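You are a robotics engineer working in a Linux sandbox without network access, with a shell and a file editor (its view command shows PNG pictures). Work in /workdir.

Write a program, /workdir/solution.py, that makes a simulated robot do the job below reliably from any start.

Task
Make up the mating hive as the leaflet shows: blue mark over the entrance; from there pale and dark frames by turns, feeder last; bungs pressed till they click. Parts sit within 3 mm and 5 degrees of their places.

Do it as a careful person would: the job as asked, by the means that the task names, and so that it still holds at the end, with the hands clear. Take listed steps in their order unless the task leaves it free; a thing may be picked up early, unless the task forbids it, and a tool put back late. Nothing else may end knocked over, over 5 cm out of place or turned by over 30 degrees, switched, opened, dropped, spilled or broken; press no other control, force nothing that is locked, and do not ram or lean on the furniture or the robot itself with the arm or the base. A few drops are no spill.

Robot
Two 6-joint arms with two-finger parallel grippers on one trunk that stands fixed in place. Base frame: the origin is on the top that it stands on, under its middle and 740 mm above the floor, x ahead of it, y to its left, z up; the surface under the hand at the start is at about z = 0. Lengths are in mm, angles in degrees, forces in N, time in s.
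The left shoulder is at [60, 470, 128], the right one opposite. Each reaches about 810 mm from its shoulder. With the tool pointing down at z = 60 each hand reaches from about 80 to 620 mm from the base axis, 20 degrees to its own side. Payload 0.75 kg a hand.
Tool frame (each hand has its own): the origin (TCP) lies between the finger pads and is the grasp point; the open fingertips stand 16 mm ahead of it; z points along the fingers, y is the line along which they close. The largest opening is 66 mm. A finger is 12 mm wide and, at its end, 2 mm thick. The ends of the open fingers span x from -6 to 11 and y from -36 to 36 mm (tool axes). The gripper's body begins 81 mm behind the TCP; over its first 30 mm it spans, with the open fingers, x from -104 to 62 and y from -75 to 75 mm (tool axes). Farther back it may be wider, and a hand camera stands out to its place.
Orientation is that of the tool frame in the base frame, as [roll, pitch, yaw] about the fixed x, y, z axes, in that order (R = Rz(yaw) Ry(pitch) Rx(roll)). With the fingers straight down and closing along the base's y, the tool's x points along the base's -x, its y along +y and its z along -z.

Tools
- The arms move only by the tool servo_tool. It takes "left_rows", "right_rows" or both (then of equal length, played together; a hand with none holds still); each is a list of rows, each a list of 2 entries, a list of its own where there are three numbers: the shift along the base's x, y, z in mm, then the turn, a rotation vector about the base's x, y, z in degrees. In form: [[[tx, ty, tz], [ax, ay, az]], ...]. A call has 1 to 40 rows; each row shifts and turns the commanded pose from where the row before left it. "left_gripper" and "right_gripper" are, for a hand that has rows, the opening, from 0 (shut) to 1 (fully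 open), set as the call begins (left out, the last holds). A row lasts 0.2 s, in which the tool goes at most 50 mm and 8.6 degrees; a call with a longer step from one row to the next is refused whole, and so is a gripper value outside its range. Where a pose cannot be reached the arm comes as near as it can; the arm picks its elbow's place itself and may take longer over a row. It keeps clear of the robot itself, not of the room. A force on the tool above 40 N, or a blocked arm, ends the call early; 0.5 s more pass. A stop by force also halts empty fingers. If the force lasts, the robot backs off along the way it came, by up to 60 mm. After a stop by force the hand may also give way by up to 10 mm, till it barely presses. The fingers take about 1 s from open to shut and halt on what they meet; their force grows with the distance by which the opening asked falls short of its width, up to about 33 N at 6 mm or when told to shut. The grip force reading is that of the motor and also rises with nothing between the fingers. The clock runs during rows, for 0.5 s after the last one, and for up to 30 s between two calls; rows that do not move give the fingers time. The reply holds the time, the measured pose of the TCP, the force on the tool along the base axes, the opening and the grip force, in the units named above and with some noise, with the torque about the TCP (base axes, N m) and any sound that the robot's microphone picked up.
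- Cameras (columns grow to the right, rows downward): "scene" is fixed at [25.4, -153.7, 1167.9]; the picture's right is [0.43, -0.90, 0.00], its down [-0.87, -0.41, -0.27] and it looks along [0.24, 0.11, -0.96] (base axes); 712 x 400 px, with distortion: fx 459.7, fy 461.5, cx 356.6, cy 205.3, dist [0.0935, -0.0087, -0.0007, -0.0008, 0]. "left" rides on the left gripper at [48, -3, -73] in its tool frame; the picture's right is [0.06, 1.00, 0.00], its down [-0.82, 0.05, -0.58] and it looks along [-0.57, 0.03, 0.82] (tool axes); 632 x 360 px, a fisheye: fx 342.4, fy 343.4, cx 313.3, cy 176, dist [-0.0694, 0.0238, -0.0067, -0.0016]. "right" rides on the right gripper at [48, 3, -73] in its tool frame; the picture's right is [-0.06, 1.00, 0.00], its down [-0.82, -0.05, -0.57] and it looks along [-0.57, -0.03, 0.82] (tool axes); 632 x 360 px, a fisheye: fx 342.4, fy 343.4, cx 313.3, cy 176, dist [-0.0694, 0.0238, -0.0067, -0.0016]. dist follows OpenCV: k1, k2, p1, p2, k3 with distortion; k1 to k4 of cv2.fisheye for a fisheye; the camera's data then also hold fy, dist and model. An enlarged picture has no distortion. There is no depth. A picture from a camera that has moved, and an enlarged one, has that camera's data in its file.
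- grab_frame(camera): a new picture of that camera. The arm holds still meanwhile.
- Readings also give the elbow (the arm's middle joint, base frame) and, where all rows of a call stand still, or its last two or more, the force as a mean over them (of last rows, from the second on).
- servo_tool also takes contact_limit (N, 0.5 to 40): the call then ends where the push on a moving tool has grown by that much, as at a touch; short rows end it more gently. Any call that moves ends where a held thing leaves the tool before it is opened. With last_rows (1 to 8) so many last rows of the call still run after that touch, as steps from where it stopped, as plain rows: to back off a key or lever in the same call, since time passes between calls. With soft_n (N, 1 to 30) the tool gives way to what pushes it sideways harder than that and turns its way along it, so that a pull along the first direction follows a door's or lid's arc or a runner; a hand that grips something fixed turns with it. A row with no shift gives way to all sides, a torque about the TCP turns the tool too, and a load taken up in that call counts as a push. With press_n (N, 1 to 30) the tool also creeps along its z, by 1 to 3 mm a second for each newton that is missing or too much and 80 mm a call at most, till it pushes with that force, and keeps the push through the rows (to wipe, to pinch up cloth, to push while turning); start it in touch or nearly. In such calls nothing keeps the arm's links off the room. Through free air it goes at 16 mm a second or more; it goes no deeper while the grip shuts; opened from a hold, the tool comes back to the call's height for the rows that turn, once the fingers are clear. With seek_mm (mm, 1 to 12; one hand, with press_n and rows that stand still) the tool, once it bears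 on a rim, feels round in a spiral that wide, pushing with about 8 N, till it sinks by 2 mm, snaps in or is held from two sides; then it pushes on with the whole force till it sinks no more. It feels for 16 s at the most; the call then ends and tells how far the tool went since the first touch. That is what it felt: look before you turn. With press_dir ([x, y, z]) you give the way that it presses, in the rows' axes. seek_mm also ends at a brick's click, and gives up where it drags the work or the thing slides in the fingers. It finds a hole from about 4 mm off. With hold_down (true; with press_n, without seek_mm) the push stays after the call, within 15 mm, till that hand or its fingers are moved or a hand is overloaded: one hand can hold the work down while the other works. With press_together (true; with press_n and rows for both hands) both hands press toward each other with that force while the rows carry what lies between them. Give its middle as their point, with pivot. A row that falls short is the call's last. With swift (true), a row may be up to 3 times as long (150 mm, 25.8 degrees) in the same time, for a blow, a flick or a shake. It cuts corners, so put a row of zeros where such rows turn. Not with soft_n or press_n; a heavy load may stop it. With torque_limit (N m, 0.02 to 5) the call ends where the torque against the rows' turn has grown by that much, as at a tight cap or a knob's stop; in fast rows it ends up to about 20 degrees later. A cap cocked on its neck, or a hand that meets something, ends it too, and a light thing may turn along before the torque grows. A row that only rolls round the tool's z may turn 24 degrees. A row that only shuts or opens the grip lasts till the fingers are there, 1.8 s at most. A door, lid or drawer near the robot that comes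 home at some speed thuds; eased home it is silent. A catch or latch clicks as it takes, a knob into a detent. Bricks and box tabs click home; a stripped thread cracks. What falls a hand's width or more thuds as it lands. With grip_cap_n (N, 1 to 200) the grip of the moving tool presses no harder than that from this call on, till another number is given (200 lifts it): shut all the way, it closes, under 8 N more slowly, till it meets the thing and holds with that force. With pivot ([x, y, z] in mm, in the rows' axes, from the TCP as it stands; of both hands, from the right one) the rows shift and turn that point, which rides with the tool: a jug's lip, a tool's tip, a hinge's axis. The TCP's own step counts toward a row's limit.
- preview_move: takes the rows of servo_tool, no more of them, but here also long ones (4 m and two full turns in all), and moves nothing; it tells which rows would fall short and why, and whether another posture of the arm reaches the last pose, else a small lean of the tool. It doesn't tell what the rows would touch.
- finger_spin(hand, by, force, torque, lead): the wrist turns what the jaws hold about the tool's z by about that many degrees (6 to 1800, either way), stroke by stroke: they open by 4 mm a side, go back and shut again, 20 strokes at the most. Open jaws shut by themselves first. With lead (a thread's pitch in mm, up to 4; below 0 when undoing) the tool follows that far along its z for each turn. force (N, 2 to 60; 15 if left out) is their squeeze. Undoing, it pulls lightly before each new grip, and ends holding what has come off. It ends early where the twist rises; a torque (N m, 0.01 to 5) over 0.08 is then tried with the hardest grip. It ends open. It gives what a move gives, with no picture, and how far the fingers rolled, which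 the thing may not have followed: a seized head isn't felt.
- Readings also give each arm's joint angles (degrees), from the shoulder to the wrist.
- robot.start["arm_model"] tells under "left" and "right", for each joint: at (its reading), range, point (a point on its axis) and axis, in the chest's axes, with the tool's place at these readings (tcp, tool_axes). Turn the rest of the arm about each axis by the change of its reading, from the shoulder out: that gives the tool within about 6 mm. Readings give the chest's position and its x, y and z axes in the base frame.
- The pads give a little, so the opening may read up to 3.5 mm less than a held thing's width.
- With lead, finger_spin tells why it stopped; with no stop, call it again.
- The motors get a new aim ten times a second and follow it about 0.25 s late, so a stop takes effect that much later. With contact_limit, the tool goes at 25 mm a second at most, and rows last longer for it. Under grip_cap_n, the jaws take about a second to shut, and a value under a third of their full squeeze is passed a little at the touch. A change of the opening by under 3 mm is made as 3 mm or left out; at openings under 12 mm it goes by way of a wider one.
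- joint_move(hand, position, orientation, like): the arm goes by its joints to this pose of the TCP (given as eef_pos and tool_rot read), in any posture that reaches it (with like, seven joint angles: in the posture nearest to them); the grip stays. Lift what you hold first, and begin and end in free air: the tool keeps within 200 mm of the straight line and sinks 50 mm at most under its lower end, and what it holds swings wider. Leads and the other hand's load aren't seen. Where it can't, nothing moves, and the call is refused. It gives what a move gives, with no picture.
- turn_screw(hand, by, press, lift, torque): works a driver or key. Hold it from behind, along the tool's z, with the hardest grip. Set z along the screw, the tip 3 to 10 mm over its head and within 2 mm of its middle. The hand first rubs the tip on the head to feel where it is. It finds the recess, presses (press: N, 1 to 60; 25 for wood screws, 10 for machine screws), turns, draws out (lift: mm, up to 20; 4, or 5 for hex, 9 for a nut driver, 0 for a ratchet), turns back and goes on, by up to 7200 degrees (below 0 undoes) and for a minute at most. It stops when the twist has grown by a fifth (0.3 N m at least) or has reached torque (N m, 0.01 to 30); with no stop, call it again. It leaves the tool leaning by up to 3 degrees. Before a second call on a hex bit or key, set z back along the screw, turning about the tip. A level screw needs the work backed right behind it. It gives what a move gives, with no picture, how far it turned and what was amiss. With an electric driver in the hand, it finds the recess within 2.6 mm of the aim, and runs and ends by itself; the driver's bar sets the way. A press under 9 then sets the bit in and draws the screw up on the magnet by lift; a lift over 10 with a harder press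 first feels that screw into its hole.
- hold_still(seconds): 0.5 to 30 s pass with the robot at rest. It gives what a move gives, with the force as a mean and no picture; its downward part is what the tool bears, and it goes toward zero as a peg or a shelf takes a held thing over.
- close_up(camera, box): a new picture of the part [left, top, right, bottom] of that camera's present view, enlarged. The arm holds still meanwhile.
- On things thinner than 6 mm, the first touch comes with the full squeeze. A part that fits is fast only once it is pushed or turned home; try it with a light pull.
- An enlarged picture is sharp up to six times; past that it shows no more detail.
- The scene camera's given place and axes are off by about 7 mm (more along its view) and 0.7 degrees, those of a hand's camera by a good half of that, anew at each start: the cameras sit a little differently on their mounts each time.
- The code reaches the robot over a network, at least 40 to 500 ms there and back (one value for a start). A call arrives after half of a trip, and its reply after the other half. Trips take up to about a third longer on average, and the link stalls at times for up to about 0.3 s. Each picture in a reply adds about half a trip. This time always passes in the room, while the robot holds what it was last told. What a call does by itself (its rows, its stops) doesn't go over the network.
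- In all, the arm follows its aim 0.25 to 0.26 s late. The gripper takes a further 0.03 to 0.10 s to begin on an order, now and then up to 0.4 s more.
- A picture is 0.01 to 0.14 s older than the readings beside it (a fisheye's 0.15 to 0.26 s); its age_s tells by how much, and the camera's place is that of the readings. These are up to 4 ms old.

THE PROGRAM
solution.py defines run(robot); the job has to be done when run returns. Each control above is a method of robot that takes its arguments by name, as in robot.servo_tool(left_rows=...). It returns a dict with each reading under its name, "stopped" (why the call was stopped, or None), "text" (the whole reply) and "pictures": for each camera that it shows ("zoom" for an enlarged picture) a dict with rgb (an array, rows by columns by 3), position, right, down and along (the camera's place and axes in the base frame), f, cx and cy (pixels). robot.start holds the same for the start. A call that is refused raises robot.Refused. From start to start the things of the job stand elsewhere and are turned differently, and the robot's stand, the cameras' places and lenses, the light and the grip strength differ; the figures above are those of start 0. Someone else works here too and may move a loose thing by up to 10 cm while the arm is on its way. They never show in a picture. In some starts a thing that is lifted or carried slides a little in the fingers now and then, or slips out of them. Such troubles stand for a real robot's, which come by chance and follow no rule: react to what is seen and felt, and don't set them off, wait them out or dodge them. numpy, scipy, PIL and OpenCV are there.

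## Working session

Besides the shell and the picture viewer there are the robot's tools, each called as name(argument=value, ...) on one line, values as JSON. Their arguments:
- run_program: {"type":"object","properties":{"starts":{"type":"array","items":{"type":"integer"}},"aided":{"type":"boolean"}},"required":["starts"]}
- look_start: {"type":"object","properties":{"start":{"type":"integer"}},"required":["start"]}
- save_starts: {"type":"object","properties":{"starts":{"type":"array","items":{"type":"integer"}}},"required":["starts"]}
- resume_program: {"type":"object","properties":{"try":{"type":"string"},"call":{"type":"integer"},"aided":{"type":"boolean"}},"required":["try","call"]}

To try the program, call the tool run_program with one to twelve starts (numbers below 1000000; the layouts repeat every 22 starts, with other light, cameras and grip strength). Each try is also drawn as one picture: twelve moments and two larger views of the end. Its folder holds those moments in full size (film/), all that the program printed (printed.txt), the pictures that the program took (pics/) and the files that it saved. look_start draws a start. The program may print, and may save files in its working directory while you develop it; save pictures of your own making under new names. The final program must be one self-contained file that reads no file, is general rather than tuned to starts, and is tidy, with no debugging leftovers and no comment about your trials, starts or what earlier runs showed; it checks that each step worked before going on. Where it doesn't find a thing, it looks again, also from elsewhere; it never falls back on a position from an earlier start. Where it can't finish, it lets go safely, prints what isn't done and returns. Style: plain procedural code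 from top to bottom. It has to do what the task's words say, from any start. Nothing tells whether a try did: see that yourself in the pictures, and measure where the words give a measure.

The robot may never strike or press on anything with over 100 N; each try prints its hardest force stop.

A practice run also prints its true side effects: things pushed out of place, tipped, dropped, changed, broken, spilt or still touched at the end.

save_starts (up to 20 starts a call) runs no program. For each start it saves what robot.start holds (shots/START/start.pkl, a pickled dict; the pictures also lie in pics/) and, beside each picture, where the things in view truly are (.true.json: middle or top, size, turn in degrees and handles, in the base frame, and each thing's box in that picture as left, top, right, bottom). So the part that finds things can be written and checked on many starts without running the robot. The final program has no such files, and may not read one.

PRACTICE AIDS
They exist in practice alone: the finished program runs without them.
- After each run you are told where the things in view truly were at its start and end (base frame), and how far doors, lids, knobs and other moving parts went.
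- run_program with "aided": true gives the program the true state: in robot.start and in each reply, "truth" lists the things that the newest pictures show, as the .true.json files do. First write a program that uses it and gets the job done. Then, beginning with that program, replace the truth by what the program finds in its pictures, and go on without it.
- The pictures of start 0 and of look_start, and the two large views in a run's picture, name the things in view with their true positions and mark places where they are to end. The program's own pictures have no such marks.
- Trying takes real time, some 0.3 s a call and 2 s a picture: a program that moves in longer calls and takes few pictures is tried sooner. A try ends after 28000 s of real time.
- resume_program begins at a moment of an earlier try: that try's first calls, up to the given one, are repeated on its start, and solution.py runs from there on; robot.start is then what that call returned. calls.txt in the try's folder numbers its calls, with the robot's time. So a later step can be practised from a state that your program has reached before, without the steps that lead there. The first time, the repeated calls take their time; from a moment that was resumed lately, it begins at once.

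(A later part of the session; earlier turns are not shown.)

```bash
cd /workdir; cat src/g_plan.py src/h_look.py
```

```text
# ---------------------------------------------------------------------------
# Planning: clear routes, places to look from, and which hand holds a part how.
# ---------------------------------------------------------------------------

APPROACH = 55.0
CRUISING_HEIGHT = 140.0
REST_JOINTS, PARKED_JOINTS = np.array([[5.0, -15, 85, 0, 100, 0], [-35, -15, 85, 0, 100, 0]])


def known(job, but=()):
    return [(thing.form, thing.at) for name, thing in job.things.items() if name not in but]


def obstacles(job, but=()):
    fixed = [(TABLE, np.eye(4)), (MAST, np.eye(4))]
    fixed += [(ARM_FOOT, base_error(arm) @ pose(shoulder(hand) * (1, 1, 0))) for hand, arm in job.arms.items()]
    if "board" in job.things:
        fixed.append((LEAFLET_ROOM, job.things["board"].at))
    return fixed + known(job, but)


def hand_shapes(arm, at, width=None):
    held = [(arm.held.form, at @ arm.grip)] if arm.held else []
    return [(fingers(round(arm.width if width is None else width)), at), (PALM, at)] + held


def arm_shapes(arm, joints=None):
    """The upper arm, the forearm, the hand and what it holds."""
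    joints = arm.joints if joints is None else joints
    links = chain(arm.hand, joints + arm.errors[6:12])
    return [(UPPER_ARM_LINK, links[1]), (FOREARM_LINK, links[2])] + hand_shapes(arm, hand_at(arm, joints))


def room_around(job, arm, joints, enough=20.0):
    """How far the arm is from the things, and, with a wider berth, from the other arm."""
    shapes = arm_shapes(arm, joints)
    things = apart(shapes[1:], obstacles(job, but=[arm.held.name] if arm.held else []), enough)
    return min(things, apart(shapes, arm_shapes(job.arms[OTHER[arm.hand]]), enough + 25) - 25)


def within_reach(arm, at):
    """The joints for a pose of the hand, drawn toward the shoulder as far as the reach asks; none, if that doesn't help."""
    inward = unit((shoulder(arm.hand) - carry(at, (0, 0, -WRIST_TO_TCP))) * (1, 1, 0))
    options, spare = joints_to(arm, np.array([shifted(at, inward * by) for by in range(0, 200, 20)]))
    return list(options[spare > 8][:1])


def upward(arm, joints):
    """The way up in the hand's axes, for one or many sets of joints."""
    _, lean, bend, twist, flex, roll = np.moveaxis(joints + arm.errors[6:12], -1, 0)
    return (spin("y", lean + bend) @ spin("z", MIRROR[arm.hand] * twist) @ spin("y", flex) @ spin("z", MIRROR[arm.hand] * roll))[..., 2, :]


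def corners_between(arm, start, goal, random):
    """Joints by way of which an arm might go: the ends, level postures at several heights between them, and stray ones."""
    corners = [start, goal]
    for joints, up in zip(np.linspace(start, goal, 7), np.linspace(upward(arm, start), upward(arm, goal), 7)):
        at = hand_at(arm, joints)
        level = Rotation.align_vectors([(0, 0, 1)], [at[:3, :3] @ up])[0].as_rotvec()
        for height in (0, 25, 45, 65, 90, 120, 170):
            corners += within_reach(arm, nudged(at, np.r_[0, 0, height, level]))
    strays = np.linspace(start, goal, 200) + random.normal(size=(200, 6)) * (20, 15, 25, 20, 20, 40) - (0, 10, 10, 0, 0, 0)
    strays = np.clip(strays, (-100, -60, 25, -100, 25, -165), (130, 60, 150, 100, 115, 165))
    return np.array(corners + list(strays[upward(arm, strays)[:, 2] < -0.6]))


def carrying_costs(arm, corners):
    """For the leg between each two corners, how many times dearer it is for holding a part high or tilted."""
    heights = np.array([hand_at(arm, joints)[2, 3] for joints in corners])
    ends, ups = upward(arm, corners[:2]), upward(arm, (corners[:, None] + corners) / 2)
    tilts = (np.arccos(np.clip(ups @ ends.T, -1, 1)).sum(-1) - np.arccos(min(ends[0] @ ends[1], 1))) / DEG / 2
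    at_corners = np.maximum(heights - heights[:2].min(), 0) / 30 + (tilts.diagonal() / 8) ** 2
    return 1 + (at_corners[:, None] + at_corners) / 2 + (tilts / 8) ** 2


def route(job, arm, goal):
    """Corners in joint space by which the arm gets to the goal without coming near anything.

    An empty hand keeps above all loose things, and a part is carried low and level."""
    random = np.random.default_rng(len(arm.sightings))
    corners = corners_between(arm, arm.joints, goal, random)
    ends = [(hand_at(arm, joints), room_around(job, arm, joints)) for joints in corners[:2]]
    lengths = np.abs(corners[:, None] - corners) @ (9, 9, 6, 3, 4, 2)

    def roomy(joints):
        at = hand_at(arm, joints)
        high = at[2, 3] >= min([CRUISING_HEIGHT] + [end[2, 3] - 10 + 0.5 * np.linalg.norm((at - end)[:2, 3]) for end, _ in ends])
        return (high or arm.held) and room_around(job, arm, joints) >= min([20] + [room - 1.5 + 0.12 * sum(gap(at, end)) for end, room in ends])

    @cache
    def clear(a, b):
        between = np.linspace(corners[a], corners[b], int(lengths[a, b] / 25) + 2)[1:]
        return all(map(roomy, random.permutation(between)))

    costs = lengths * (carrying_costs(arm, corners) if arm.held else 1) + 300
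    for _ in range(2000):
        totals, onward = dijkstra(costs, indices=1, return_predecessors=True)
        if np.isinf(totals[0]):
            break
        path = [0]
        while path[-1] != 1:
            path.append(onward[path[-1]])
        blocked = next((leg for leg in [*zip(path, path), *zip(path, path[1:])] if not clear(*leg)), None)
        if not blocked:
            return corners[path]
        a, b = blocked if blocked[0] != blocked[1] else (blocked[0], slice(None))
        costs[a, b] = costs[b, a] = np.inf
    raise Mishap(f"the {arm.hand} arm has no clear way")


def viewpoint(job, arm, sights, avoid=(), across=None):
    """The joints from which the arm's camera best sees these shapes, clear of the shapes to avoid and not along the line across."""
    target = carry(sights[0][1], (sights[0][0]["low"] + sights[0][0]["high"]) / 2)
    hands = []
    for heading, lean, distance in product(range(0, 360, 20), (-25, -10, 5, 20), (220, 280, 350)):
        turn = hand_turn(heading, lean)
        hands.append(pose(target - turn @ carry(arm.mount, (0, 0, distance)), turn))
    options, spare = joints_to(arm, np.array(hands))
    screens = obstacles(job, but=[name for name, thing in job.things.items() if any(thing.at is at for _, at in sights)])
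    best = (-np.inf, None)
    for joints in [arm.joints, *options[spare > 12]]:
        shapes, camera = arm_shapes(arm, joints), hand_at(arm, joints) @ arm.mount
        offset = carry(inverse(camera), target)
        value = -np.linalg.norm(offset) / 700 - np.hypot(*offset[:2]) / 300 - np.abs(joints - arm.joints).sum() / 2500
        value += 0.1 * (joints is arm.joints) - (0 if across is None else 0.4 * (camera[:3, 2] @ across) ** 2)
        if value + 0.6 > best[0] and apart(shapes[1:], screens + list(sights), 45) > 40 and apart(shapes, avoid, 70) > 65:
            seen = [len(outline(arm.lens, camera, form, at, screens + list(avoid[:4]))[0]) / len(form["points"]) for form, at in sights]
            best = max(best, (value + min(np.mean(seen), 0.6), joints), key=lambda choice: choice[0])
    return best[1]


def resting_places(job, thing):
    """Poses in which a part can be set down on the way: where it lay, and in a few roomy spots on the board and in front of it."""
    board, origin = job.things["board"].at, thing.home if holder_of(job, thing) else thing.at
    if thing.hangs:
        return free_slots(job, thing, rack_slots(job))
    others, spots = obstacles(job, but=[thing.name, "board"])[1:], []
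    for x, y in [*product(range(-300, 101, 20), range(-400, 401, 40)), carry(inverse(board) @ origin, thing.kind.middle)[:2]]:
        inside = min(160 - abs(x), 440 - abs(y))
        spot = carry(board, (x, y, 9 if inside > 0 else 0))
        if abs(inside) > 35 and spot[0] > 60:
            free = apart([(SMALL_BUNG, pose(spot))], others + [(RACK if inside > 0 else BOARD, board)], 100)
            spots.append((free - 0.15 * np.linalg.norm(spot - origin[:3, 3]), spot))
    chosen = [spots[-1][1]]
    for _, spot in sorted(spots, key=lambda choice: -choice[0]):
        if len(chosen) < 5 and all(np.linalg.norm(spot - other) > 90 for other in chosen[1:]):
            chosen.append(spot)
    places = [rest_on(thing.kind, spot, spin("z", yaw) @ rest) for spot in chosen for rest in thing.kind.rests[:2] for yaw in range(0, 360, 30)]
    bulk = shape([box(*np.c_[thing.form["low"], thing.form["high"]].ravel())])
    return [at for at in places if apart([(bulk, shifted(at, (0, 0, 9)))], obstacles(job, but=[thing.name]), 9) > 8]


def rest_on(part, spot, turn):
    """The pose of a part so turned, with its middle over the spot."""
    return pose(spot - (turn @ part.middle) * (1, 1, 0) - (0, 0, (part.form["corners"] @ turn[2]).min()), turn)


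def hold_costs(arm, hands, lift):
    """A quick cost for each pose of the hand, which is infinite out of reach or in the table."""
    backed, lifted = hands.copy(), hands.copy()
    backed[..., :3, 3] -= APPROACH * hands[..., :3, 2]
    lifted[..., 2, 3] += lift
    (joints, spare), (upper, spare_lifted) = joints_to(arm, hands), joints_to(arm, lifted)
    spare = np.minimum.reduce([spare, spare_lifted, joints_to(arm, backed)[1]])
    lowest = (hands[..., 2, :3] @ PALM["corners"].T).min(-1) + hands[..., 2, 3]
    lean, look = (np.arccos(np.clip(-hands[..., 2, :3] @ way, -1, 1)) / DEG for way in ((0, 0, 1), arm.mount[:3, 2]))
    cost = 25 / (np.maximum(spare, 0) + 2) + (lean / 45) ** 2 + (look / 80) ** 2 + 30 * hands[..., 2, 1] ** 2 + (joints[..., 5] / 200) ** 2
    return np.where((spare > 2) & (lowest > 3) & (lean < 62) & (np.abs(upper - joints).max(-1) < 60), cost, np.inf)


def opening_for(width):
    return min(width + 12, FULL_OPENING)


def meets_itself(job, arm, at):
    """Whether the robot would refuse this pose for being too near its own foot."""
    if np.linalg.norm((at[:3, 3] - shoulder(arm.hand))[:2]) > 270:
        return False
    path = np.r_[np.linspace(arm.order, REST_JOINTS, 3), np.linspace(REST_JOINTS, joints_to(arm, shifted(at, (0, 0, -5)))[0], 5)[1:]]
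    tools = [chain(arm.hand, joints)[-1] for joints in path]
    rows = [[list(twist[:3]), list(twist[3:] / DEG)] for twist in map(twist_to, tools[1:], tools)]
    return "no clear posture" in job.robot.preview_move(**{arm.hand + "_rows": rows})["text"]


def crowding(job, arm, thing, place, at, width, in_hand=False):
    """The cost of the hand's nearness to other things while it holds a part there; infinite where it would touch them."""
    others, backed = obstacles(job, but=[thing.name]) + ([] if in_hand else [(thing.form, place)]), at @ pose((0, 0, -APPROACH))
    tips = 2 * in_hand + min(apart([(fingers(round(opening_for(width))), at @ pose((0, 0, -back)))], others, 4) for back in (0, 12, 30))
    if tips < 1:
        return np.inf
    palm = 2 * in_hand + min(apart([(PALM, at), (PALM, backed)], others, 22), 5 + apart([(fingers(FULL_OPENING), backed)], others, 17))
    forearm = apart([arm_shapes(arm, joints_to(arm, hand)[0])[1] for hand in (at, backed)], others, 15)
    return np.inf if palm < 7 or forearm < 14 else 1.5 / tips + (max(22 - palm, 0) / 4) ** 3


def holder_of(job, thing):
    return next((arm for arm in job.arms.values() if arm.held is thing), None)


def plan_move(job, thing, goals):
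    """The first move of the cheapest way to get a part to one of its goals: the arm, its grasp, and where it sets the part down."""
    part, arms, holder = thing.kind, list(job.arms.values()), holder_of(job, thing)
    grasps = part.grasps + ([(inverse(holder.grip), holder.width, 0)] if holder else [])
    held_as, widths, extras = (np.array(column) for column in zip(*grasps))
    in_hand = (arms.index(holder) + 1) * len(grasps) - 1 if holder else None
    extras = np.tile(extras, 2) + 4 * np.array([thing.setbacks.count(hold) for hold in range(2 * len(grasps))])
    for most_moves in (1, 4) if goals else ():
        poses = [thing.at @ part.takings, np.concatenate([goal @ part.likenesses for goal in goals])]
        poses += [place @ part.likenesses for place in resting_places(job, thing)] if most_moves > 1 else []
        table = [np.concatenate([hold_costs(arm, alike @ held_as[:, None], part.lift) for arm in arms]) for alike in poses]
        table[0] += np.inf if holder else 0
        best, checked = np.array([costs.min(1) for costs in table]), set()
        for _ in range(3000):
            steps = [(place, hold, table[place][hold].argmin()) for place, hold in cheapest_moves(best, extras, most_moves, in_hand)]
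            hands = [poses[place][like] @ held_as[hold % len(grasps)] for place, hold, like in steps]
            unchecked = [(check, step, at) for check in ("room", "robot") for step, at in zip(steps, hands) if (check, step) not in checked]
            if not unchecked:
                break
            check, (place, hold, like), at = unchecked[0]
            arm, width = arms[hold // len(grasps)], widths[hold % len(grasps)]
            if check == "room":
                table[place][hold, like] += crowding(job, arm, thing, poses[place][like] if place else thing.at, at, width, hold == in_hand)
            elif meets_itself(job, arm, at):
                table[place][hold, like] = np.inf
            best[place, hold] = table[place][hold].min()
            checked.add((check, (place, hold, like)))
        if steps and not unchecked:
            down = 0 if holder else 1
            place, hold, like = steps[down]
            return SimpleNamespace(thing=thing, arm=arms[hold // len(grasps)], width=widths[hold % len(grasps)], hold=hold,
                                   grasp=inverse(thing.at) @ hands[0], like_grasp=held_as[hold % len(grasps)],
                                   place=poses[place][like], hand=hands[down], last=place == 1)
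    return None


def cheapest_moves(costs, extras, most_moves, first_hold):
    """The places and holds, in turn taking up and setting down, that lead from place 0 (or from a hold) to place 1."""
    at_place, trail, outcomes = np.where(np.arange(len(costs)) == 0, 0, np.inf), [], []
    for move in range(most_moves):
        taking = at_place[:, None] + costs
        holding = taking.min(0) + extras + 10
        if move == 0 and first_hold is not None:
            holding = np.where(np.arange(len(holding)) == first_hold, 0, np.inf)
        at_place = (holding + costs).min(1)
        trail.append((taking.argmin(0), (holding + costs).argmin(1)))
        outcomes.append(at_place[1])
    steps, place = [], 1
    for sources, holds in reversed(trail[:np.argmin(outcomes) + 1] if np.isfinite(min(outcomes)) else []):
        steps = [(sources[holds[place]], holds[place]), (place, holds[place])] + steps
        place = sources[holds[place]]
    return steps[first_hold is not None:]


# ---------------------------------------------------------------------------
# Looking with the hands' cameras.
# ---------------------------------------------------------------------------

def travel(job, arm, goal):
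    """Brings the arm to these joints by a clear route; an empty hand opens on the way."""
    for corner in route(job, arm, goal)[1:]:
        opening = {arm.hand + "_gripper": 1.0} if (corner == goal).all() and not arm.held else {}
        if np.abs(corner - arm.joints).max() > 0.5 or (opening and arm.width < FULL_OPENING - 2):
            drive(job, arm, np.linspace(arm.joints, corner, 12), 28 if arm.held else 42, **opening)


def screen_arms(job, view, camera):
    """Notes in a view where the arms stand in its way."""
    shapes = []
    for arm in job.arms.values():
        shapes += arm_shapes(arm)[2:3] if arm is view["arm"] else arm_shapes(arm)[:4]
    view["screens"] = [(form, inverse(camera) @ at) for form, at in shapes]
    return view


def hand_view(job, arm, close=False):
    """A new picture from a hand's camera, of its whole view or enlarged about the middle."""
    if close:
        half = int(0.4 * arm.lens["f"])
        x, y = int(arm.lens["cx"]), int(arm.lens["cy"])
        picture = job.robot.close_up(camera=arm.hand, box=[x - half, y - half, x + half, y + half])["pictures"]["zoom"]
    else:
        picture = job.robot.grab_frame(camera=arm.hand)["pictures"][arm.hand]
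    return screen_arms(job, dict(make_view(picture), arm=arm, joints=arm.joints), hand_at(arm) @ arm.mount)


def find_mount(arm, views):
    """Finds where the camera sits on its hand, from the open fingers in its pictures."""
    items = {"fingers": item(np.eye(4), None, finger_outline()), "camera": item(arm.given_mount, doubt_of(arm.given_mount, 3, 0.5))}
    shots = [(dict(view, screens=[]), "camera") for view in views]
    best_fit(shots, items, "camera", search(shots, items, "camera"), (8, 5, 3, 3))
    arm.mount = items["camera"]["at"]
    arm.lens = dict(views[0], screens=[(fingers(FULL_OPENING), inverse(arm.mount))])
    return items["camera"]


def camera_item(job, view):
    if view["arm"] is None:
        return item(job.scene_camera, doubt_of(job.scene_camera, 2, 0.2))
    camera, slopes = error_slopes(view["arm"], view["joints"])
    return item(camera, np.linalg.cholesky(2 * slopes @ view["arm"].covariance @ slopes.T + np.diag(spread(1.2, 0.35) ** 2)))


def look(job, views, thing=None, doubt=None):
    """Finds the cameras, named by their numbers, from the firm things and then the thing itself, and notes the sightings."""
    items = {name: item(other.at, None, other.form, other.firm) for name, other in job.things.items()}
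    shots = [(view, number) for number, view in enumerate(views)]
    for view, number in shots:
        items[number] = camera_item(job, view)
        fit([(view, number)], items, (8, 5, 3))
        if view["arm"] and items[number]["count"] > 60 and (len(view["arm"].sightings) < 3 or items[number]["score"] < 0.3):
            best_fit([(view, number)], items, number, [items[number]["at"]] + search([(view, number)], items, number, 4000))
    if thing:
        items[thing.name] = item(thing.at, doubt, thing.form)
        best_fit(shots, items, thing.name, [thing.at] + search(shots, items, thing.name, keep=3))
    fit(shots, items, (3, 2))
    for view, number in shots:
        if view["arm"] and items[number]["count"] > 60 and items[number]["score"] > 0.3:
            earlier = [sighting for sighting in view["arm"].sightings if sighting[0] is not view["joints"]]
            view["arm"].sightings = earlier + [(view["joints"], items[number]["at"], items[number]["covariance"])]
            learn_errors(view["arm"])
    return items


def examine(job, views, thing, shift, turn, pivot=None):
    """Finds a thing that is within about shift mm and turn degrees of where it is believed to be. Returns how well it fits, or 0."""
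    pivot = pose(carry(thing.at, thing.kind.middle)) if pivot is None else pivot
    result = look(job, views, thing, doubt_of(thing.at, shift, turn, pivot))[thing.name]
    if result["count"] < 20 or result["score"] < 0.3:
        return 0
    thing.at = result["at"]
    return result["score"]


def two_views(job, arm, watcher):
    return [hand_view(job, arm)] + ([hand_view(job, watcher, close=True)] if watcher else [])


def examine_held(job, arm, watcher):
    """Finds how the held part sits in the fingers."""
    thing, views = arm.held, two_views(job, arm, watcher)
    for scale in (1, 3):
        thing.at = hand_at(arm) @ arm.grip
        if examine(job, views, thing, np.multiply((2.5, 1.5, 2.5), scale), np.multiply((3, 4, 3), scale), hand_at(arm) @ pose(FINGERTIP)):
            arm.grip = inverse(hand_at(arm)) @ thing.at
            return


def views_of(job, arm, targets, count):
    """New views of these places from a hand's camera, in postures as unlike as can be."""
    hands = []
    for target, heading, lean, distance in product(targets, range(0, 360, 20), (-35, -20, -5, 10), (260, 320, 380)):
        turn = hand_turn(heading, lean)
        hands.append(pose(target - turn @ carry(arm.mount, (0, 0, distance)), turn))
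    options, spare = joints_to(arm, np.array(hands))
    options = options[(spare > 15) & (np.abs(options[:, 5]) < 130) & (np.array(hands)[:, 2, 3] > CRUISING_HEIGHT + 20)]
    options = np.array([joints for joints in options if room_around(job, arm, joints, 55) > 50]).reshape(-1, 6)
    distances = -np.abs(options - REST_JOINTS).sum(1)
    for number in range(min(count, len(options))):
        joints = options[distances.argmax()]
        travel(job, arm, joints)
        yield hand_view(job, arm)
        distances = np.minimum(distances if number else np.inf, np.linalg.norm((options - joints) * (2, 2, 2, 1, 1, 0.4), axis=1))


def calibrate(job):
    """Lets each hand look at the board from several sides, to learn where its camera sits and how its arm errs."""
    for arm in job.arms.values():
        views = [arm.lens]
        for view in views_of(job, arm, carry(job.things["board"].at, [(-30, -80, 30), (-30, 0, 30)]), 9):
            views.append(view)
            if len(views) < 4:
                find_mount(arm, views)
            examine(job, [view], job.things["floor"], (1, 1, 0.2), (0.1, 0.1, 0.5))
            if len(arm.sightings) == 5:
                break
        if len(arm.sightings) < 2:
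            raise Mishap(f"the {arm.hand} camera can't make out the board")
        travel(job, arm, REST_JOINTS)
```

```bash
cd /workdir; cat src/i_survey.py
```

```text
# ---------------------------------------------------------------------------
# Finding the things.
# ---------------------------------------------------------------------------

WORK_AREA = box(30, 630, -630, 630, 0, 110)


def stitched(pictures):
    """One picture from several enlargements of the same camera's view."""
    f = pictures[0]["f"]
    corners = np.array([[(np.array(corner) - (p["cx"], p["cy"])) * f / p["f"] for corner in ((0, 0), p["rgb"].shape[1::-1])] for p in pictures])
    centre, size = -corners.min((0, 1)), np.ptp(corners, axis=(0, 1)).astype(int)
    total = 0
    for picture in pictures:
        scale = f / picture["f"]
        inside = cv2.distanceTransform(np.pad(np.ones(np.subtract(picture["rgb"].shape[:2], 2), np.uint8), 1), cv2.DIST_L1, 3)[..., None]
        warp = np.c_[scale * np.eye(2), centre - scale * np.array([picture["cx"], picture["cy"]])]
        total = total + cv2.warpAffine(np.dstack([picture["rgb"] * inside, inside]), warp, tuple(size))
    return dict(pictures[0], rgb=total[..., :3] / np.maximum(total[..., 3:], 1e-6), cx=centre[0], cy=centre[1])


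def scene_view(job):
    """A new, enlarged picture of the work area from the scene camera."""
    lens = job.scene_lens
    pixels = to_pixels(lens, carry(inverse(lens["given"]), WORK_AREA))
    low, high = np.clip([pixels.min(0), pixels.max(0)], 0, lens["size"])
    zoom = np.clip(1.05 * np.linalg.norm(lens["given"][:3, 3] - WORK_AREA.mean(0)) / lens["f"], 1.5, 5)
    tile = np.minimum(lens["size"] / zoom, high - low)
    corners = product(*map(np.linspace, low, high - tile, np.ceil((high - low - 10) / (tile - 10)).astype(int)))
    pictures = [job.robot.close_up(camera="scene", box=[int(x) for x in np.r_[corner, corner + tile]])["pictures"]["zoom"] for corner in corners]
    return screen_arms(job, dict(make_view(stitched(pictures)), arm=None), job.scene_camera)


def camera_of(job, view):
    """The pose of a view's camera, found from the firm things. The view's colours are then balanced on the board's top."""
    if "camera" not in view:
        fitted = look(job, [view])[0]["at"]
        view["camera"] = camera_item(job, view)["at"] if view["arm"] else fitted
        points = carry(job.things["board"].at, list(product(range(-150, 151, 20), range(-430, 431, 20), [9.5])))
        pixels, shown = in_sight(view, view["camera"], points, known(job))
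        source = view["arm"].hand if view["arm"] else "scene"
        if shown.sum() > 40:
            job.balances[source] = (BOARD_COLOUR / np.maximum(np.median(sample(view["rgb"], pixels[shown]), 0), 40)).astype(np.float32)
        view["balance"] = job.balances.get(source, view["balance"])
    return view["camera"]


def colouring_of(view, camera, thing, others=()):
    """Where the thing's colour is near in a view, except on those of the other things that have much the same colour."""
    likeness = cv2.blur(tint(view, thing.colour), (3, 3))
    for other in others:
        if other is not thing and (other.colour == thing.colour or {other.colour, thing.colour} in ({"white", "pale"}, {"red", "pink"})):
            for corners in carry(inverse(camera) @ other.at, other.form["corners"]).reshape(-1, 8, 3):
                if corners[:, 2].min() > 20:
                    cv2.fillConvexPoly(likeness, cv2.convexHull(to_pixels(view, corners).astype(np.int32)), 0)
    return cv2.dilate(likeness, np.ones((9, 9), np.uint8))


def spots_near(job, thing, radius):
    """A grid of places in the work area, within the radius of where the thing was, each on top of whatever is there."""
    low, size = WORK_AREA.min(0)[:2], np.ptp(WORK_AREA, axis=0)[:2].astype(int)
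    heights = np.zeros(size[::-1], np.float32)
    solids = [solid for form, at in obstacles(job, but=[thing.name]) for solid in carry(at, form["corners"]).reshape(-1, 8, 3)]
    for solid in sorted(solids, key=lambda solid: solid[:, 2].max()):
        cv2.fillConvexPoly(heights, cv2.convexHull((solid[:, :2] - low).astype(np.int32)), solid[:, 2].max())
    step = 8 if np.ptp(thing.form["corners"], axis=0).max() > 150 else 5 if radius > 200 else 3
    rows, columns = np.mgrid[:size[1]:step, :size[0]:step].reshape(2, -1)
    spots = np.c_[columns + low[0], rows + low[1], heights[rows, columns]]
    middle = np.zeros(3) if thing.at is None else carry(thing.at, thing.kind.middle)
    return spots[(np.linalg.norm(spots[:, :2] - middle[:2], axis=1) < radius) & (spots[:, 2] < 168)]


def top_edges(form, turn):
    """About 40 points and directions on the edges that show from anywhere above a shape so turned; short sides get more than their share."""
    eyes = [turn.T @ eye for eye in product((-3000, 3000), (-3000, 3000), [7000])]
    kept = np.flatnonzero(~np.any([hidden(eye, form["points"], [(form, np.eye(4))]) for eye in eyes], axis=0))
    shares = np.cumsum(((form["ways"][kept] @ form["ways"][kept].T) ** 2).sum(1) ** -0.6)
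    kept = kept[np.searchsorted(shares, np.linspace(0, shares[-1], 40, endpoint=False))]
    return form["points"][kept], form["ways"][kept]


def likely_poses(view, camera, part, colouring, spots, keep):
    """The poses, resting on the spots, in which a part's top edges best meet edges of its colour; the likeliest first."""
    layers, choices = nearness(view, 5) * colouring, []
    lifted = carry(inverse(camera), spots + (0, 0, part.middle[2]))
    size = 2 * int(np.ptp(part.form["corners"], axis=0).max() * view["f"] / np.median(np.abs(lifted[:, 2])) / 3) + 1
    spots = spots[(lifted[:, 2] > 20) & (sample(cv2.blur(colouring, (size, size)), to_pixels(view, lifted)) > 0.1)]
    for rest in part.rests[:2] if len(spots) else ():
        points, ways = top_edges(part.form, rest)
        yaws = range(0, 180, 5) if np.ptp(points @ rest[:2].T, axis=0).max() > 40 else [0] if rest is UPRIGHT else range(0, 180, 20)
        stances = np.array([rest_on(part, np.zeros(3), spin("z", yaw) @ rest) for yaw in yaws])
        poses, values = np.tile(np.eye(4), (len(spots), 1, 1)), []
        for stance in stances:
            poses[:] = stance
            poses[:, :3, 3] += spots
            values.append(rewards(view, inverse(camera) @ poses, points, ways, layers))
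        stance_of, value = np.argmax(values, 0), np.max(values, 0)
        for _ in range(keep):
            best = value.argmax()
            choices.append((value[best], shifted(stances[stance_of[best]], spots[best])))
            value[np.linalg.norm(spots - spots[best], axis=1) < 25] = -1
    choices.sort(key=lambda choice: -choice[0])
    return [at for value, at in choices if value > max(0.08, 0.5 * choices[0][0])]


def plainness(view, camera, form, at, screens, colouring):
    """The share of a shape's edges that a view shows with its colour, in the directions in which it shows the fewest and the most."""
    points, ways = outline(view, camera, form, at, screens)
    if len(points) < 0.15 * len(form["points"]):
        return 0, 0
    pixels, normals = traces(view, inverse(camera) @ at, points, ways)
    offsets, merits = find_edges(view, pixels, normals, 2)
    shown = (merits * np.exp(-0.5 * (offsets / 1.5) ** 2)).max(1) * sample(colouring, pixels)
    return eigvalsh((normals.T * shown) @ normals, normals.T @ normals + 2 * np.eye(2))


def credibility(view, camera, thing, at, screens):
    """Less than 1 where other things would largely hide a thing, or where the picture hasn't its colour within its outline."""
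    points = carry(at, thing.form["points"])
    share = 1 - hidden(camera[:3, 3], points[~hidden(camera[:3, 3], points, [(thing.form, at)])], screens).mean()
    solids = thing.form["corners"].reshape(-1, 8, 3)
    pixels, shown = in_sight(view, camera, carry(at, (2 * solids.mean(1, keepdims=True) + solids).reshape(-1, 3) / 3), screens)
    colour = sample(tint(view, thing.colour), pixels[shown]).sum() / max(shown.sum(), 1)
    return min(share / 0.65, 1) ** 2 * min(colour / 0.25, 1)


def standing_out(view, camera, bung, at, colouring):
    """How much more of a bung's colour there is on it than around it."""
    middle, circle = carry(inverse(camera) @ at, bung.kind.middle), bung.form["high"][0] * spin("z", np.arange(0, 360, 20))[:, 0]
    on, around = (sample(colouring, to_pixels(view, middle + share * circle)).mean() for share in (0.4, 2.2))
    return max(on - around, 0)


def other_ways_up(part, at):
    """The poses in which a part would fill about the same room as it does at this one."""
    middle, size = pose(part.middle), np.ptp(part.form["corners"], axis=0)
    turns = [turn for turn in Rotation.create_group("O").as_matrix() if np.abs(np.abs(turn) @ size - size).max() < 11]
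    options = []
    for option in [at] + [at @ middle @ pose(turn=turn) @ inverse(middle) for turn in turns]:
        rests = any(option[2, :3] @ rest[2] > 0.6 for rest in part.rests)
        if rests and all(gap(option, other @ like)[1] > 20 for other in options for like in part.likenesses):
            options.append(option)
    return options


def ground_under(job, points, margin):
    """The height of the table or, for points at least the margin within its edge, of the board."""
    return 9 * (np.abs(carry(inverse(job.things["board"].at), points)[:, :2]) < (160 - margin, 440 - margin)).all(1)


def levelled(job, part, at):
    """The pose turned about its middle, so that the part would lie firmly on the table, on the board or across its edge."""
    middle = pose(carry(at, part.middle))
    for _ in range(2):
        points = carry(at, part.form["hull"])
        x, y, z = (points - middle[:3, 3]).T
        lowest = linprog([1, 0, 0], -np.c_[np.ones(len(x)), y, -x], z - ground_under(job, points, 2), bounds=[(None, None), (-0.3, 0.3), (-0.3, 0.3)])
        at = nudged(middle, np.r_[0, 0, 0, lowest.x[1:], 0]) @ inverse(middle) @ at
    return at


def above_ground(job, view, part, at):
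    """The pose drawn toward the camera, which can hardly tell distances, until the part isn't sunk into the table or the board."""
    toward = view["camera"][:3, 3] - carry(at, part.middle)
    points = carry(at, part.form["hull"])
    sunk = (ground_under(job, points, 5) - points[:, 2]).max()
    return shifted(at, toward / toward[2] * max(sunk - 1, 0))


def fit_resting(job, view, thing, guess):
    """Fits a thing to a view, from a guess; lying firmly, unless it clearly leans."""
    part, form, tilt = thing.kind, thing.form, 20 if thing.form["drums"] else 5
    items = {0: item(view["camera"]), **{name: item(other.at, None, other.form, False) for name, other in job.things.items()}}
    items[thing.name] = free = item(guess, doubt_of(guess, (5, 5, 3), (tilt, tilt, 3), pose(carry(guess, part.middle))), form)
    best_fit([(view, 0)], items, thing.name, [guess] + search([(view, 0)], items, thing.name, 600, 1), (8, 5, 3, 2))
    if free["score"] < 0.25:
        return free
    starts = [levelled(job, part, at) for at in (free["at"], guess)]
    items[thing.name] = level = item(starts[0], doubt_of(starts[0], (4, 4, 2), (0.3, 0.3, 3), pose(carry(starts[0], part.middle))), form)
    best_fit([(view, 0)], items, thing.name, starts, (5, 3, 2))
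    return level if level["score"] > free["score"] - 0.1 else free


def plainest(job, view, thing, radius):
    """The best fit of a resting thing to a view, within the radius of where it was, and how plain it is.

    It is plainer where it is expected, and less plain where it looks small or was once seen in error."""
    camera, part, screens = camera_of(job, view), thing.kind, known(job, but=[thing.name])
    even_in_shade, unclaimed = np.minimum(0.25 + 2.5 * colouring_of(view, camera, thing), 1), colouring_of(view, camera, thing, job.things.values())
    expected = [] if thing.at is None else [thing.at]
    expected += [at for at in free_slots(job, thing, rack_slots(job) + hive_slots(job)) if thing.at is None or 3 < gap(at, thing.at)[0] < radius]

    def judged(guess):
        result = fit_resting(job, view, thing, guess)
        middle = carry(result["at"], part.middle)
        as_expected = any(np.linalg.norm(middle - carry(at, part.middle)) < 9 for at in expected)
        fewest, most = plainness(view, camera, thing.form, result["at"], screens, even_in_shade if as_expected else unclaimed)
        vivid = standing_out(view, camera, thing, result["at"], unclaimed) if thing.form["drums"] else 0
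        plain = (fewest + 0.35 * most * as_expected + 0.25 * vivid) / max(1, np.linalg.norm(middle - camera[:3, 3]) / view["f"]) ** 0.6
        plain *= 1 if as_expected else credibility(view, camera, thing, result["at"], screens) * min(result["score"] / 0.45, 1)
        plain *= 0.65 ** sum(np.linalg.norm(middle - place) < 20 for place in thing.false_places)
        return dict(result, plain=plain * (apart([(thing.form, result["at"])], screens + [(TABLE, np.eye(4))], 0) > -10))

    guesses = expected + likely_poses(view, camera, part, unclaimed, spots_near(job, thing, radius), 4)
    best = max(map(judged, guesses), key=lambda result: result["plain"], default={"plain": 0})
    if best["plain"] < 0.1:
        return best
    results = [best, *map(judged, other_ways_up(part, best["at"])[1:])]
    way_up = max(results, key=lambda result: (result["score"] - 0.22) * result["count"] * (result["plain"] > 0.5 * best["plain"]))
    return dict(way_up, plain=best["plain"])


def locate(job, view, thing, radius, least):
    """Enters a thing among the known ones if a view shows it at least that plainly."""
    best = plainest(job, view, thing, radius)
    if best["plain"] < least:
        return False
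    turned_round = thing.form is BODY and thing.at is not None and gap(best["at"], thing.at)[1] > 90
    thing.at = above_ground(job, view, thing.kind, best["at"]) @ pose(turn=BACK if turned_round else UPRIGHT)
    job.things[thing.name] = thing
    if thing.form is BODY:
        read_mark(job, view, thing)
    return True


def read_mark(job, view, body):
    """Turns the body's pose so that its blue mark is at -x, if the view shows either end."""
    camera, patch = camera_of(job, view), np.array(list(product([-104], (-8, 0, 8), (46, 52, 58))))
    ends = [body.at, body.at @ pose(turn=BACK)]
    for end, other_end in (ends, ends[::-1]):
        pixels, shown = in_sight(view, camera, carry(end, patch), known(job))
        if shown.all() and unit(carry(inverse(end), camera[:3, 3]) - patch[4])[0] < -0.15:
            colour = np.median(sample(view["rgb"] * view["balance"], pixels), 0)
            blue, white = colour[2] > 1.3 * colour[0] + 5, colour[2] < 1.1 * colour[0] and colour.sum() > 280
            if blue or (white and not job.mark_seen):
                body.at, job.mark_seen = end if blue else other_end, True


def rack_slots(job):
    return [job.things["board"].at @ pose((x, RACK_Y, 12.5)) for x in RACK_SLOTS]


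def hive_slots(job):
    return [job.things["body"].at @ pose((x, 0, 12)) for x in HIVE_SLOTS if job.parts["body"].firm]


def free_slots(job, thing, slots):
    """Those of the slots in which no other frame hangs. Parts that don't hang have none."""
    taken = [other.at for other in job.things.values() if other.hangs and other is not thing]
    return [at for at in slots if thing.hangs and all(gap(at, other)[0] > 12 for other in taken)]


def new_thing(name, part, colour):
    return SimpleNamespace(name=name, kind=KINDS.get(part), form=KINDS[part].form if part else BOARD, colour=colour,
                           hangs=part in ("frame", "feeder"), at=None, home=None, done=False, firm=False, false_places=[], setbacks=[], tries=0)


def find_board(job, view):
    """Finds the floor and the board under it. All places are reckoned from them, so they also fix the scene camera's pose."""
    floor, board, given = new_thing("floor", "floor", "green"), new_thing("board", None, None), view["given"]
    for guess in likely_poses(view, given, floor.kind, colouring_of(view, given, floor), spots_near(job, floor, 2000), 4):
        outcomes = []
        for at in (guess, guess @ pose(turn=BACK)):
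            items = {"floor": item(at @ pose((-0.7, 0, 9)), None, FLOOR), "board": item(at, None, BOARD),
                     0: item(given, doubt_of(given, (10, 10, 10), (0.8, 0.8, 2), at)),
                     **{("frame", x): item(at @ pose((x, RACK_Y, 12.5)), None, FRAME) for x in RACK_SLOTS}}
            outcomes.append((best_fit([(view, 0)], items, 0, search([(view, 0)], items, 0, 4000), (8, 5, 3, 2)), items))
        items = max(outcomes, key=lambda outcome: outcome[0])[1]
        if min(items[0]["score"], items["floor"]["score"]) > 0.35 and items["floor"]["count"] > 200:
            seen_from = inverse(items["board"]["at"]) @ items[0]["at"]
            apparent = given @ inverse(seen_from)
            ray = apparent[:3, 3] - given[:3, 3]
            board.at = pose(apparent[:3, 3] - 0.7 * ray * apparent[2, 3] / ray[2], spin("z", yaw_of(apparent)))
            board.at[2, 3] = 0
            floor.at, job.scene_camera, board.firm, floor.firm = board.at @ pose((-0.7, 0, 9)), board.at @ seen_from, True, True
            job.things.update(board=board, floor=floor)
            return True
    return False


def read_rack(job, view):
    """Tells the frames in the rack apart, if the view shows them all: the feeder is the reddest, and the pale ones are the brightest."""
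    camera, hung = camera_of(job, view), rack_slots(job)
    bar = [(0, y, 70) for y in (-45, -35, -25, 25, 35, 45)] + [(0, y, 85.5) for y in (-8, 0, 8)]
    sights = [in_sight(view, camera, carry(at, bar), [(FRAME, other) for other in hung]) for at in hung]
    if min(shown.sum() for _, shown in sights) < 5:
        return
    red, green, blue = np.log([np.median(sample(view["rgb"] * view["balance"], pixels[shown]), 0) + 1 for pixels, shown in sights]).T
    redness = red - 2 * green + blue
    darkest_first = [slot for slot in np.argsort(green) if slot != redness.argmax()]
    steps = np.diff(green[darkest_first])
    if np.diff(np.sort(redness))[-1] > 0.06 and steps.argmax() == 2 and steps[2] > 0.1 and (red - blue).min() > 0:
        frames = [thing for thing in job.parts.values() if thing.hangs]
        for thing, slot in zip(frames, [redness.argmax(), *sorted(darkest_first[:3]), *sorted(darkest_first[3:])]):
            thing.at, job.things[thing.name] = hung[slot], thing


def missing(job, things):
    return [thing for thing in things if thing.name not in job.things or (thing.form is BODY and not job.mark_seen)]


def search_view(job, view, things, least):
    """Looks for things in a view. The big ones come first, and of those the plainest, lest one be taken for another."""
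    frames = [thing for thing in job.parts.values() if thing.hangs]
    if all(frame.at is None for frame in frames):
        read_rack(job, view)
    waiting = [thing for thing in missing(job, things) if not thing.hangs or thing.at is not None or least < 0.3]
    big = [thing for thing in waiting if np.ptp(thing.form["corners"], axis=0).max() > 150]
    ranks = {thing.name: -plainest(job, view, thing, np.inf)["plain"] for thing in big if len(big) > 1}
    for thing in sorted(waiting, key=lambda thing: ranks.get(thing.name, 1)):
        locate(job, view, thing, np.inf, least)


def lookouts(job, things):
    """New views of the work area: from the scene camera, from the hands of where the things last were, and from the hands all round."""
    for arm in job.arms.values():
        travel(job, arm, PARKED_JOINTS)
    yield scene_view(job)
    for arm, thing in product(job.arms.values(), things):
        if thing.at is not None and missing(job, [thing]):
            yield from views_of(job, arm, [carry(thing.at, thing.kind.middle)], 3)
            travel(job, arm, PARKED_JOINTS)
    for arm in job.arms.values():
        for heading in (0, 25, 50, 75):
            travel(job, arm, np.array([heading, -20.0, 75, 0, 110, 0]))
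            yield hand_view(job, arm)
        travel(job, arm, REST_JOINTS)
    yield scene_view(job)


def seek(job, things):
    """Looks from ever other places until all these things are found."""
    for least in (0.3, 0.27, 0.2):
        for view in lookouts(job, things) if missing(job, things) else ():
            search_view(job, view, things, least)
            if not missing(job, things):
                return
        for thing in missing(job, things):
            thing.false_places.clear()
    if missing(job, things):
        raise Mishap("can't find the " + ", ".join(thing.name for thing in missing(job, things)))
```

```bash
cd /workdir; cat src/j_work.py src/k_job.py; cat x7.py
```

```text
# ---------------------------------------------------------------------------
# Taking a part up and setting it down.
# ---------------------------------------------------------------------------

def backed(at, by=APPROACH):
    return at @ pose((0, 0, -by))


def turned_like(part, at, other):
    """Of the poses in which a part looks as it does at this one, the nearest to another."""
    return min(at @ part.likenesses, key=lambda alike: gap(alike, other)[1])


def distrust(job, thing):
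    """Has a part looked for again, as it may have been seen in error."""
    thing.false_places.append(carry(thing.at, thing.kind.middle))
    del job.things[thing.name]


def post_watcher(job, move):
    """Moves the other arm out of the way, to where it can watch the part being set down. Returns it if it can."""
    thing, arm, other = move.thing, move.arm, job.arms[OTHER[move.arm.hand]]
    stations = [shifted(move.hand, (0, 0, thing.kind.mouth + 6)), shifted(move.hand, (0, 0, thing.kind.lift + 20)), backed(move.hand)]
    if not arm.held:
        stations += [thing.at @ move.grasp, backed(thing.at @ move.grasp), shifted(thing.at @ move.grasp, (0, 0, thing.kind.lift))]
    avoid = sum((arm_shapes(arm, joints_to(arm, at)[0])[:4] for at in stations), [])
    sights = [(thing.form, shifted(move.place, (0, 0, thing.kind.mouth + 6)))]
    joints = viewpoint(job, other, sights, avoid, (move.hand @ arm.mount)[:3, 2])
    goal = REST_JOINTS if joints is None else joints
    if goal is not other.joints:
        if apart(arm_shapes(other, goal), arm_shapes(arm), 70) < 60:
            travel(job, arm, REST_JOINTS)
        travel(job, other, goal)
    return None if joints is None else other


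def check_hold(arm, width):
    if not max(width - 4, width / 2) < arm.width < width + 5:
        raise Mishap(f"the {arm.hand} hand doesn't hold the part")


def approach(job, move):
    """Brings the hand near the part and finds it there anew. Returns False if the move has to be planned again."""
    thing, arm, planned = move.thing, move.arm, move.thing.at
    travel(job, arm, joints_to(arm, backed(planned @ move.grasp))[0])
    if not locate(job, hand_view(job, arm), thing, 130, 0.27):
        distrust(job, thing)
        return False
    thing.at = turned_like(thing.kind, thing.at, planned)
    if thing.form["drums"]:
        swing = Rotation.align_vectors([thing.at[:3, 2]], [planned[:3, 2]])[0].as_matrix()
        thing.at[:3, :3] = swing @ planned[:3, :3]
    shift, turn = gap(thing.at @ move.grasp, planned @ move.grasp)
    return shift < 8 and turn < 6


def take(job, move):
    """Grips the part and lifts it."""
    thing, arm, goal = move.thing, move.arm, move.thing.at @ move.grasp
    set_opening(job, arm, opening_for(move.width))
    glide(job, arm, backed(goal, 22), 16)
    settle(job, arm, backed(goal, 22), within=(1.5, 1.5, 3))
    glide(job, arm, goal, 8)
    settle(job, arm, goal, within=(1, 1, 1))
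    set_opening(job, arm, 0)
    check_hold(arm, move.width)
    slip = inverse(hand_at(arm)) @ goal
    arm.held, arm.held_width, thing.home = thing, arm.width, thing.at
    arm.grip = pose(slip[:3, 3] * (1, 0, 1)) @ inverse(move.like_grasp)
    glide(job, arm, shifted(hand_at(arm), (0, 0, thing.kind.lift)), 12)
    check_hold(arm, move.width)


def line_up(job, move, watcher, offset, within):
    """Looks at the held part, and brings it to this offset from its place."""
    arm = move.arm
    check_hold(arm, arm.held_width)
    examine_held(job, arm, watcher)
    if max(gap(move.place @ inverse(arm.grip), move.hand)) > 9:
        raise Mishap(f"the {arm.held.name} has slid in the fingers")
    settle(job, arm, shifted(move.place @ inverse(arm.grip), offset), carry(arm.grip, arm.held.kind.middle), within)


def lower(job, arm, goal, height):
    """Lowers the held part step by step from that height until it lags behind, and returns how far it stays above the goal."""
    middle, aside = carry(arm.grip, arm.held.kind.middle), np.zeros(2)
    for aim in np.linspace(height, 0, int(height / 6) + 2)[1:]:
        glide(job, arm, shifted(goal, (*aside, aim)), 6, free=False)
        miss = carry(hand_at(arm), middle) - carry(goal, middle)
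        if miss[2] > aim + 6:
            break
        aside = np.clip(aside - 0.4 * miss[:2], -2, 2)
    else:
        bear_down(job, arm, [3])
    return hand_at(arm)[2, 3] - goal[2, 3]


def seat(job, arm, place):
    """Sticks a held bung into its hole; any other part, which may have some play, is slid to the middle of its place."""
    if arm.held.form["drums"]:
        bear_down(job, arm, (6, 10, 14))
    else:
        middle = carry(arm.grip, arm.held.kind.middle)
        miss = carry(hand_at(arm), middle) - carry(place, arm.held.kind.middle)
        settle(job, arm, shifted(hand_at(arm), -miss * (1, 1, 0)), middle, (0.9, 0.9, 3), free=False)


def let_go(job, arm):
    """Opens the fingers a little with the arm at ease, and draws them back."""
    arm.held.at, at = hand_at(arm) @ arm.grip, hand_at(arm)
    relax(job, arm)
    arm.held = None
    set_opening(job, arm, opening_for(arm.width))
    glide(job, arm, backed(at), 14)


def put(job, move, watcher):
    """Carries the held part to its place, lines it up by sight, lowers it and lets go. Where it catches, it is tried a little aside."""
    arm, thing = move.arm, move.arm.held
    part, low = thing.kind, thing.kind.mouth + 6
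    travel(job, arm, joints_to(arm, shifted(move.hand, (0, 0, part.lift)))[0])
    if part.lift > low + 24:
        line_up(job, move, watcher, (0, 0, part.lift), (2, 2, 4))
    for aside in ((0, 0), (0, 0), (0, 0.8), (0, -0.8), (1, 0), (-1, 0)):
        glide(job, arm, shifted(move.place @ inverse(arm.grip), (*aside, low)), 14)
        line_up(job, move, watcher, (*aside, low - 1), (0.5, 0.5, 3))
        proud = lower(job, arm, shifted(move.place @ inverse(arm.grip), (*aside, 0)), low - 1)
        if proud < (2.5 if move.last and not thing.form["drums"] else 7):
            if move.last:
                seat(job, arm, move.place)
            return let_go(job, arm)
    raise Mishap(f"the {thing.name} doesn't go down into its place")


def press_home(job, arm, bung, place):
    """Presses a bung that stands in its hole with the shut fingertips, which also draw it upright, until it clicks."""
    turn, top = hand_at(arm)[:3, :3], carry(bung.at, (0, 0, 22))
    tip = min((FINGERTIP + (side, 0, 0) for side in (-4, 4)), key=lambda corner: turn[2] @ corner)
    touch = pose(top - turn @ tip, turn)
    set_opening(job, arm, 0)
    glide(job, arm, shifted(touch, (0, 0, 10)), 14)
    settle(job, arm, shifted(touch, (0, 0, 6)), within=(2, 2, 3))
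    glide(job, arm, touch, 5, free=False)
    bear_down(job, arm, (4, 6, 8, 10, *range(12, 50, 3)), tip, (carry(place, (0, 0, 22)) - top)[:2])
    relax(job, arm)
    glide(job, arm, backed(shifted(touch, (0, 0, 10))), 14)


# ---------------------------------------------------------------------------
# The job.
# ---------------------------------------------------------------------------

def begin(robot):
    job = SimpleNamespace(robot=robot, arms={hand: new_arm(hand) for hand in OTHER}, things={}, balances={}, clicks=0, mark_seen=False,
                          parts={name: new_thing(name, *step[:2]) for name, step in STEPS.items()},
                          scene_lens=make_view(robot.start["pictures"]["scene"]))
    job.scene_camera = job.scene_lens["given"]
    take_readings(job, robot.start)
    for hand, arm in job.arms.items():
        view = make_view(robot.start["pictures"][hand])
        arm.given_mount, arm.order = inverse(read_tool(robot.start, hand)) @ view["given"], arm.joints + arm.lead.mean(0)
        find_mount(arm, [view])
    return job


def survey(job):
    """Finds the board, and the parts that the scene camera shows plainly."""
    for arm in job.arms.values():
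        travel(job, arm, PARKED_JOINTS)
        sync_order(job, arm)
    for heading in (-35, 5, 45):
        for arm in job.arms.values():
            travel(job, arm, np.r_[heading, PARKED_JOINTS[1:]])
        view = scene_view(job)
        if find_board(job, view):
            break
    else:
        raise Mishap("can't find the hive's floor")
    search_view(job, view, job.parts.values(), 0.3)


def place_of(job, thing):
    support, offset = STEPS[thing.name][2:]
    return job.things[support].at @ pose(offset)


def stands_proud(job, thing):
    """How far a bung stands above its seat; infinitely far for anything but a bung in its hole."""
    (x, y, z), upright = (inverse(place_of(job, thing)) @ thing.at)[:3, 3], thing.at[2, 2] > np.cos(20 * DEG)
    return z if thing.form["drums"] and np.hypot(x, y) < 3 and -3 < z < 8 and upright else np.inf


def in_place(job, thing):
    """Whether a part is in its place; the first tries are judged the most strictly. A bung has to have clicked, or to sit flush for all presses."""
    leeway, middle = min(1.3 + 0.3 * thing.tries, 2.4), pose(thing.kind.middle)
    if thing.form["drums"]:
        return stands_proud(job, thing) < (leeway - 0.5 if job.clicks else 0.6) and (job.clicks or thing.tries > 3)
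    shift, turn = gap(thing.at @ middle, turned_like(thing.kind, place_of(job, thing), thing.at) @ middle)
    return shift < leeway and turn < 3


def inspect(job, thing, arm, watcher):
    """Finds a part that a hand has just left; seated, unless another pose fits clearly better. If it isn't there, it counts as lost."""
    views = two_views(job, arm, watcher)
    score = examine(job, views, thing, 2.5, 2.5)
    if not (score or locate(job, views[0], thing, 130, 0.27)):
        del job.things[thing.name]
        return False
    loose, seat = thing.at, turned_like(thing.kind, place_of(job, thing), thing.at)
    if score and not thing.form["drums"] and max(gap(loose, seat)) < 7:
        thing.at = seat
        if examine(job, views, thing, (0.6, 0.6, 0.3), (0.2, 0.2, 0.5)) < score - 0.12:
            thing.at = loose
    return True


def in_the_way(job, thing):
    """The loose part that keeps the hands from bringing this one to its place, if there is one."""
    loose = [other for other in job.parts.values() if not (other is thing or other.done or other.hangs)]
    cleared = SimpleNamespace(**dict(vars(job), things=dict(job.things)))
    for other in sorted(loose, key=lambda other: apart([(thing.form, thing.at)], [(other.form, other.at)], 500))[:3]:
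        del cleared.things[other.name]
        if plan_move(cleared, thing, [place_of(job, thing)]):
            return other
    return None


def next_move(job, thing):
    """The next move toward a part's place; failing that, one that frees a hand or clears the way."""
    held = next((arm.held for arm in job.arms.values() if arm.held), None)
    move = plan_move(job, thing, [place_of(job, thing)]) if held is None or held is thing else None
    other = None if move else held or in_the_way(job, thing)
    if other:
        spots = [at for at in resting_places(job, other) if other is thing or apart([(other.form, at)], [(thing.form, thing.at)], 80) > 70]
        move = plan_move(job, other, spots)
    return move


def look_closer(job, thing):
    """Finds a part anew from a hand's camera."""
    for arm in job.arms.values():
        for view in () if arm.held else views_of(job, arm, [carry(thing.at, thing.kind.middle)], 2):
            if locate(job, view, thing, 130, 0.27):
                return


def advance(job, thing):
    """Makes one move toward a part's place, or presses it home. Returns whether it is then seen to be in place."""
    seek(job, list(job.parts.values()))
    move = next_move(job, thing)
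    if not move:
        if not holder_of(job, thing):
            look_closer(job, thing)
        raise Mishap(f"no hand can bring the {thing.name} to its place")
    arm, watcher, moved = move.arm, post_watcher(job, move), move.thing
    if not arm.held and moved is thing and stands_proud(job, thing) < np.inf:
        travel(job, arm, joints_to(arm, backed(move.hand))[0])
        if not inspect(job, thing, arm, watcher) or stands_proud(job, thing) == np.inf:
            return False
        press_home(job, arm, thing, place_of(job, thing))
    else:
        moved.setbacks.append(move.hold)
        if not arm.held:
            if not approach(job, move):
                moved.setbacks.pop()
                return False
            job.clicks = 0
            take(job, move)
        put(job, move, watcher)
    thing.tries += moved is thing and move.last
    return inspect(job, moved, arm, watcher) and moved is thing and in_place(job, thing)


def recover(job):
    """After a mishap: a part that has left the fingers counts as lost, and a hand that is near something draws back."""
    take_readings(job, job.robot.hold_still(seconds=1))
    for arm in job.arms.values():
        if arm.held and arm.width < arm.held_width / 2:
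            job.things.pop(arm.held.name).at = hand_at(arm) @ arm.grip
            arm.held = None
        with suppress(Mishap, job.robot.Refused):
            if room_around(job, arm, arm.joints) < 15:
                if not arm.held:
                    set_opening(job, arm, opening_for(max(arm.width, 20)))
                glide(job, arm, shifted(hand_at(arm), (0, 0, arm.held.kind.lift)) if arm.held else backed(hand_at(arm), 40), free=False)
            sync_order(job, arm)


def install(job, thing):
    """Brings one part to its place, trying again after whatever goes wrong on the way."""
    job.clicks, troubles = 0, []
    for _ in range(16):
        try:
            if advance(job, thing):
                thing.done, thing.firm = True, thing.form is BODY or thing.form is COVER
                return
        except (Mishap, job.robot.Refused) as mishap:
            troubles.append(str(mishap))
            recover(job)
            if troubles.count(str(mishap)) > 3:
                raise
            if troubles.count(str(mishap)) > 1 and thing.name in job.things and not any(arm.held for arm in job.arms.values()):
                distrust(job, thing)
    raise Mishap(f"the {thing.name} doesn't come to sit in its place")


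def stand_down(job):
    """Sets down whatever a hand still holds, where it came from or else right below, and brings both arms to rest."""
    for arm in job.arms.values():
        with suppress(Mishap, job.robot.Refused):
            move = arm.held and plan_move(job, arm.held, [arm.held.home])
            if move:
                put(job, move, None)
        with suppress(Mishap, job.robot.Refused):
            if arm.held:
                height = carry(hand_at(arm) @ arm.grip, arm.held.form["corners"])[:, 2].min()
                lower(job, arm, shifted(hand_at(arm), (0, 0, -height)), height)
                let_go(job, arm)
    for arm in job.arms.values():
        with suppress(Mishap, job.robot.Refused):
            travel(job, arm, REST_JOINTS)


def run(robot):
    job, steps = begin(robot), list(STEPS)
    try:
        survey(job)
        calibrate(job)
        while steps:
            install(job, job.parts[steps[0]])
            steps.pop(0)
    except (Mishap, robot.Refused) as mishap:
        print(f"Not done: {', '.join(steps)} ({mishap}).")
    stand_down(job)
real_run=run
def run(robot):
    import time
    S=hook(robot,4000)
    try: real_run(robot)
    finally: print('calls',S.calls,'secs',round(time.time()-S.t0),'; '.join(S.notes)[:600])
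```

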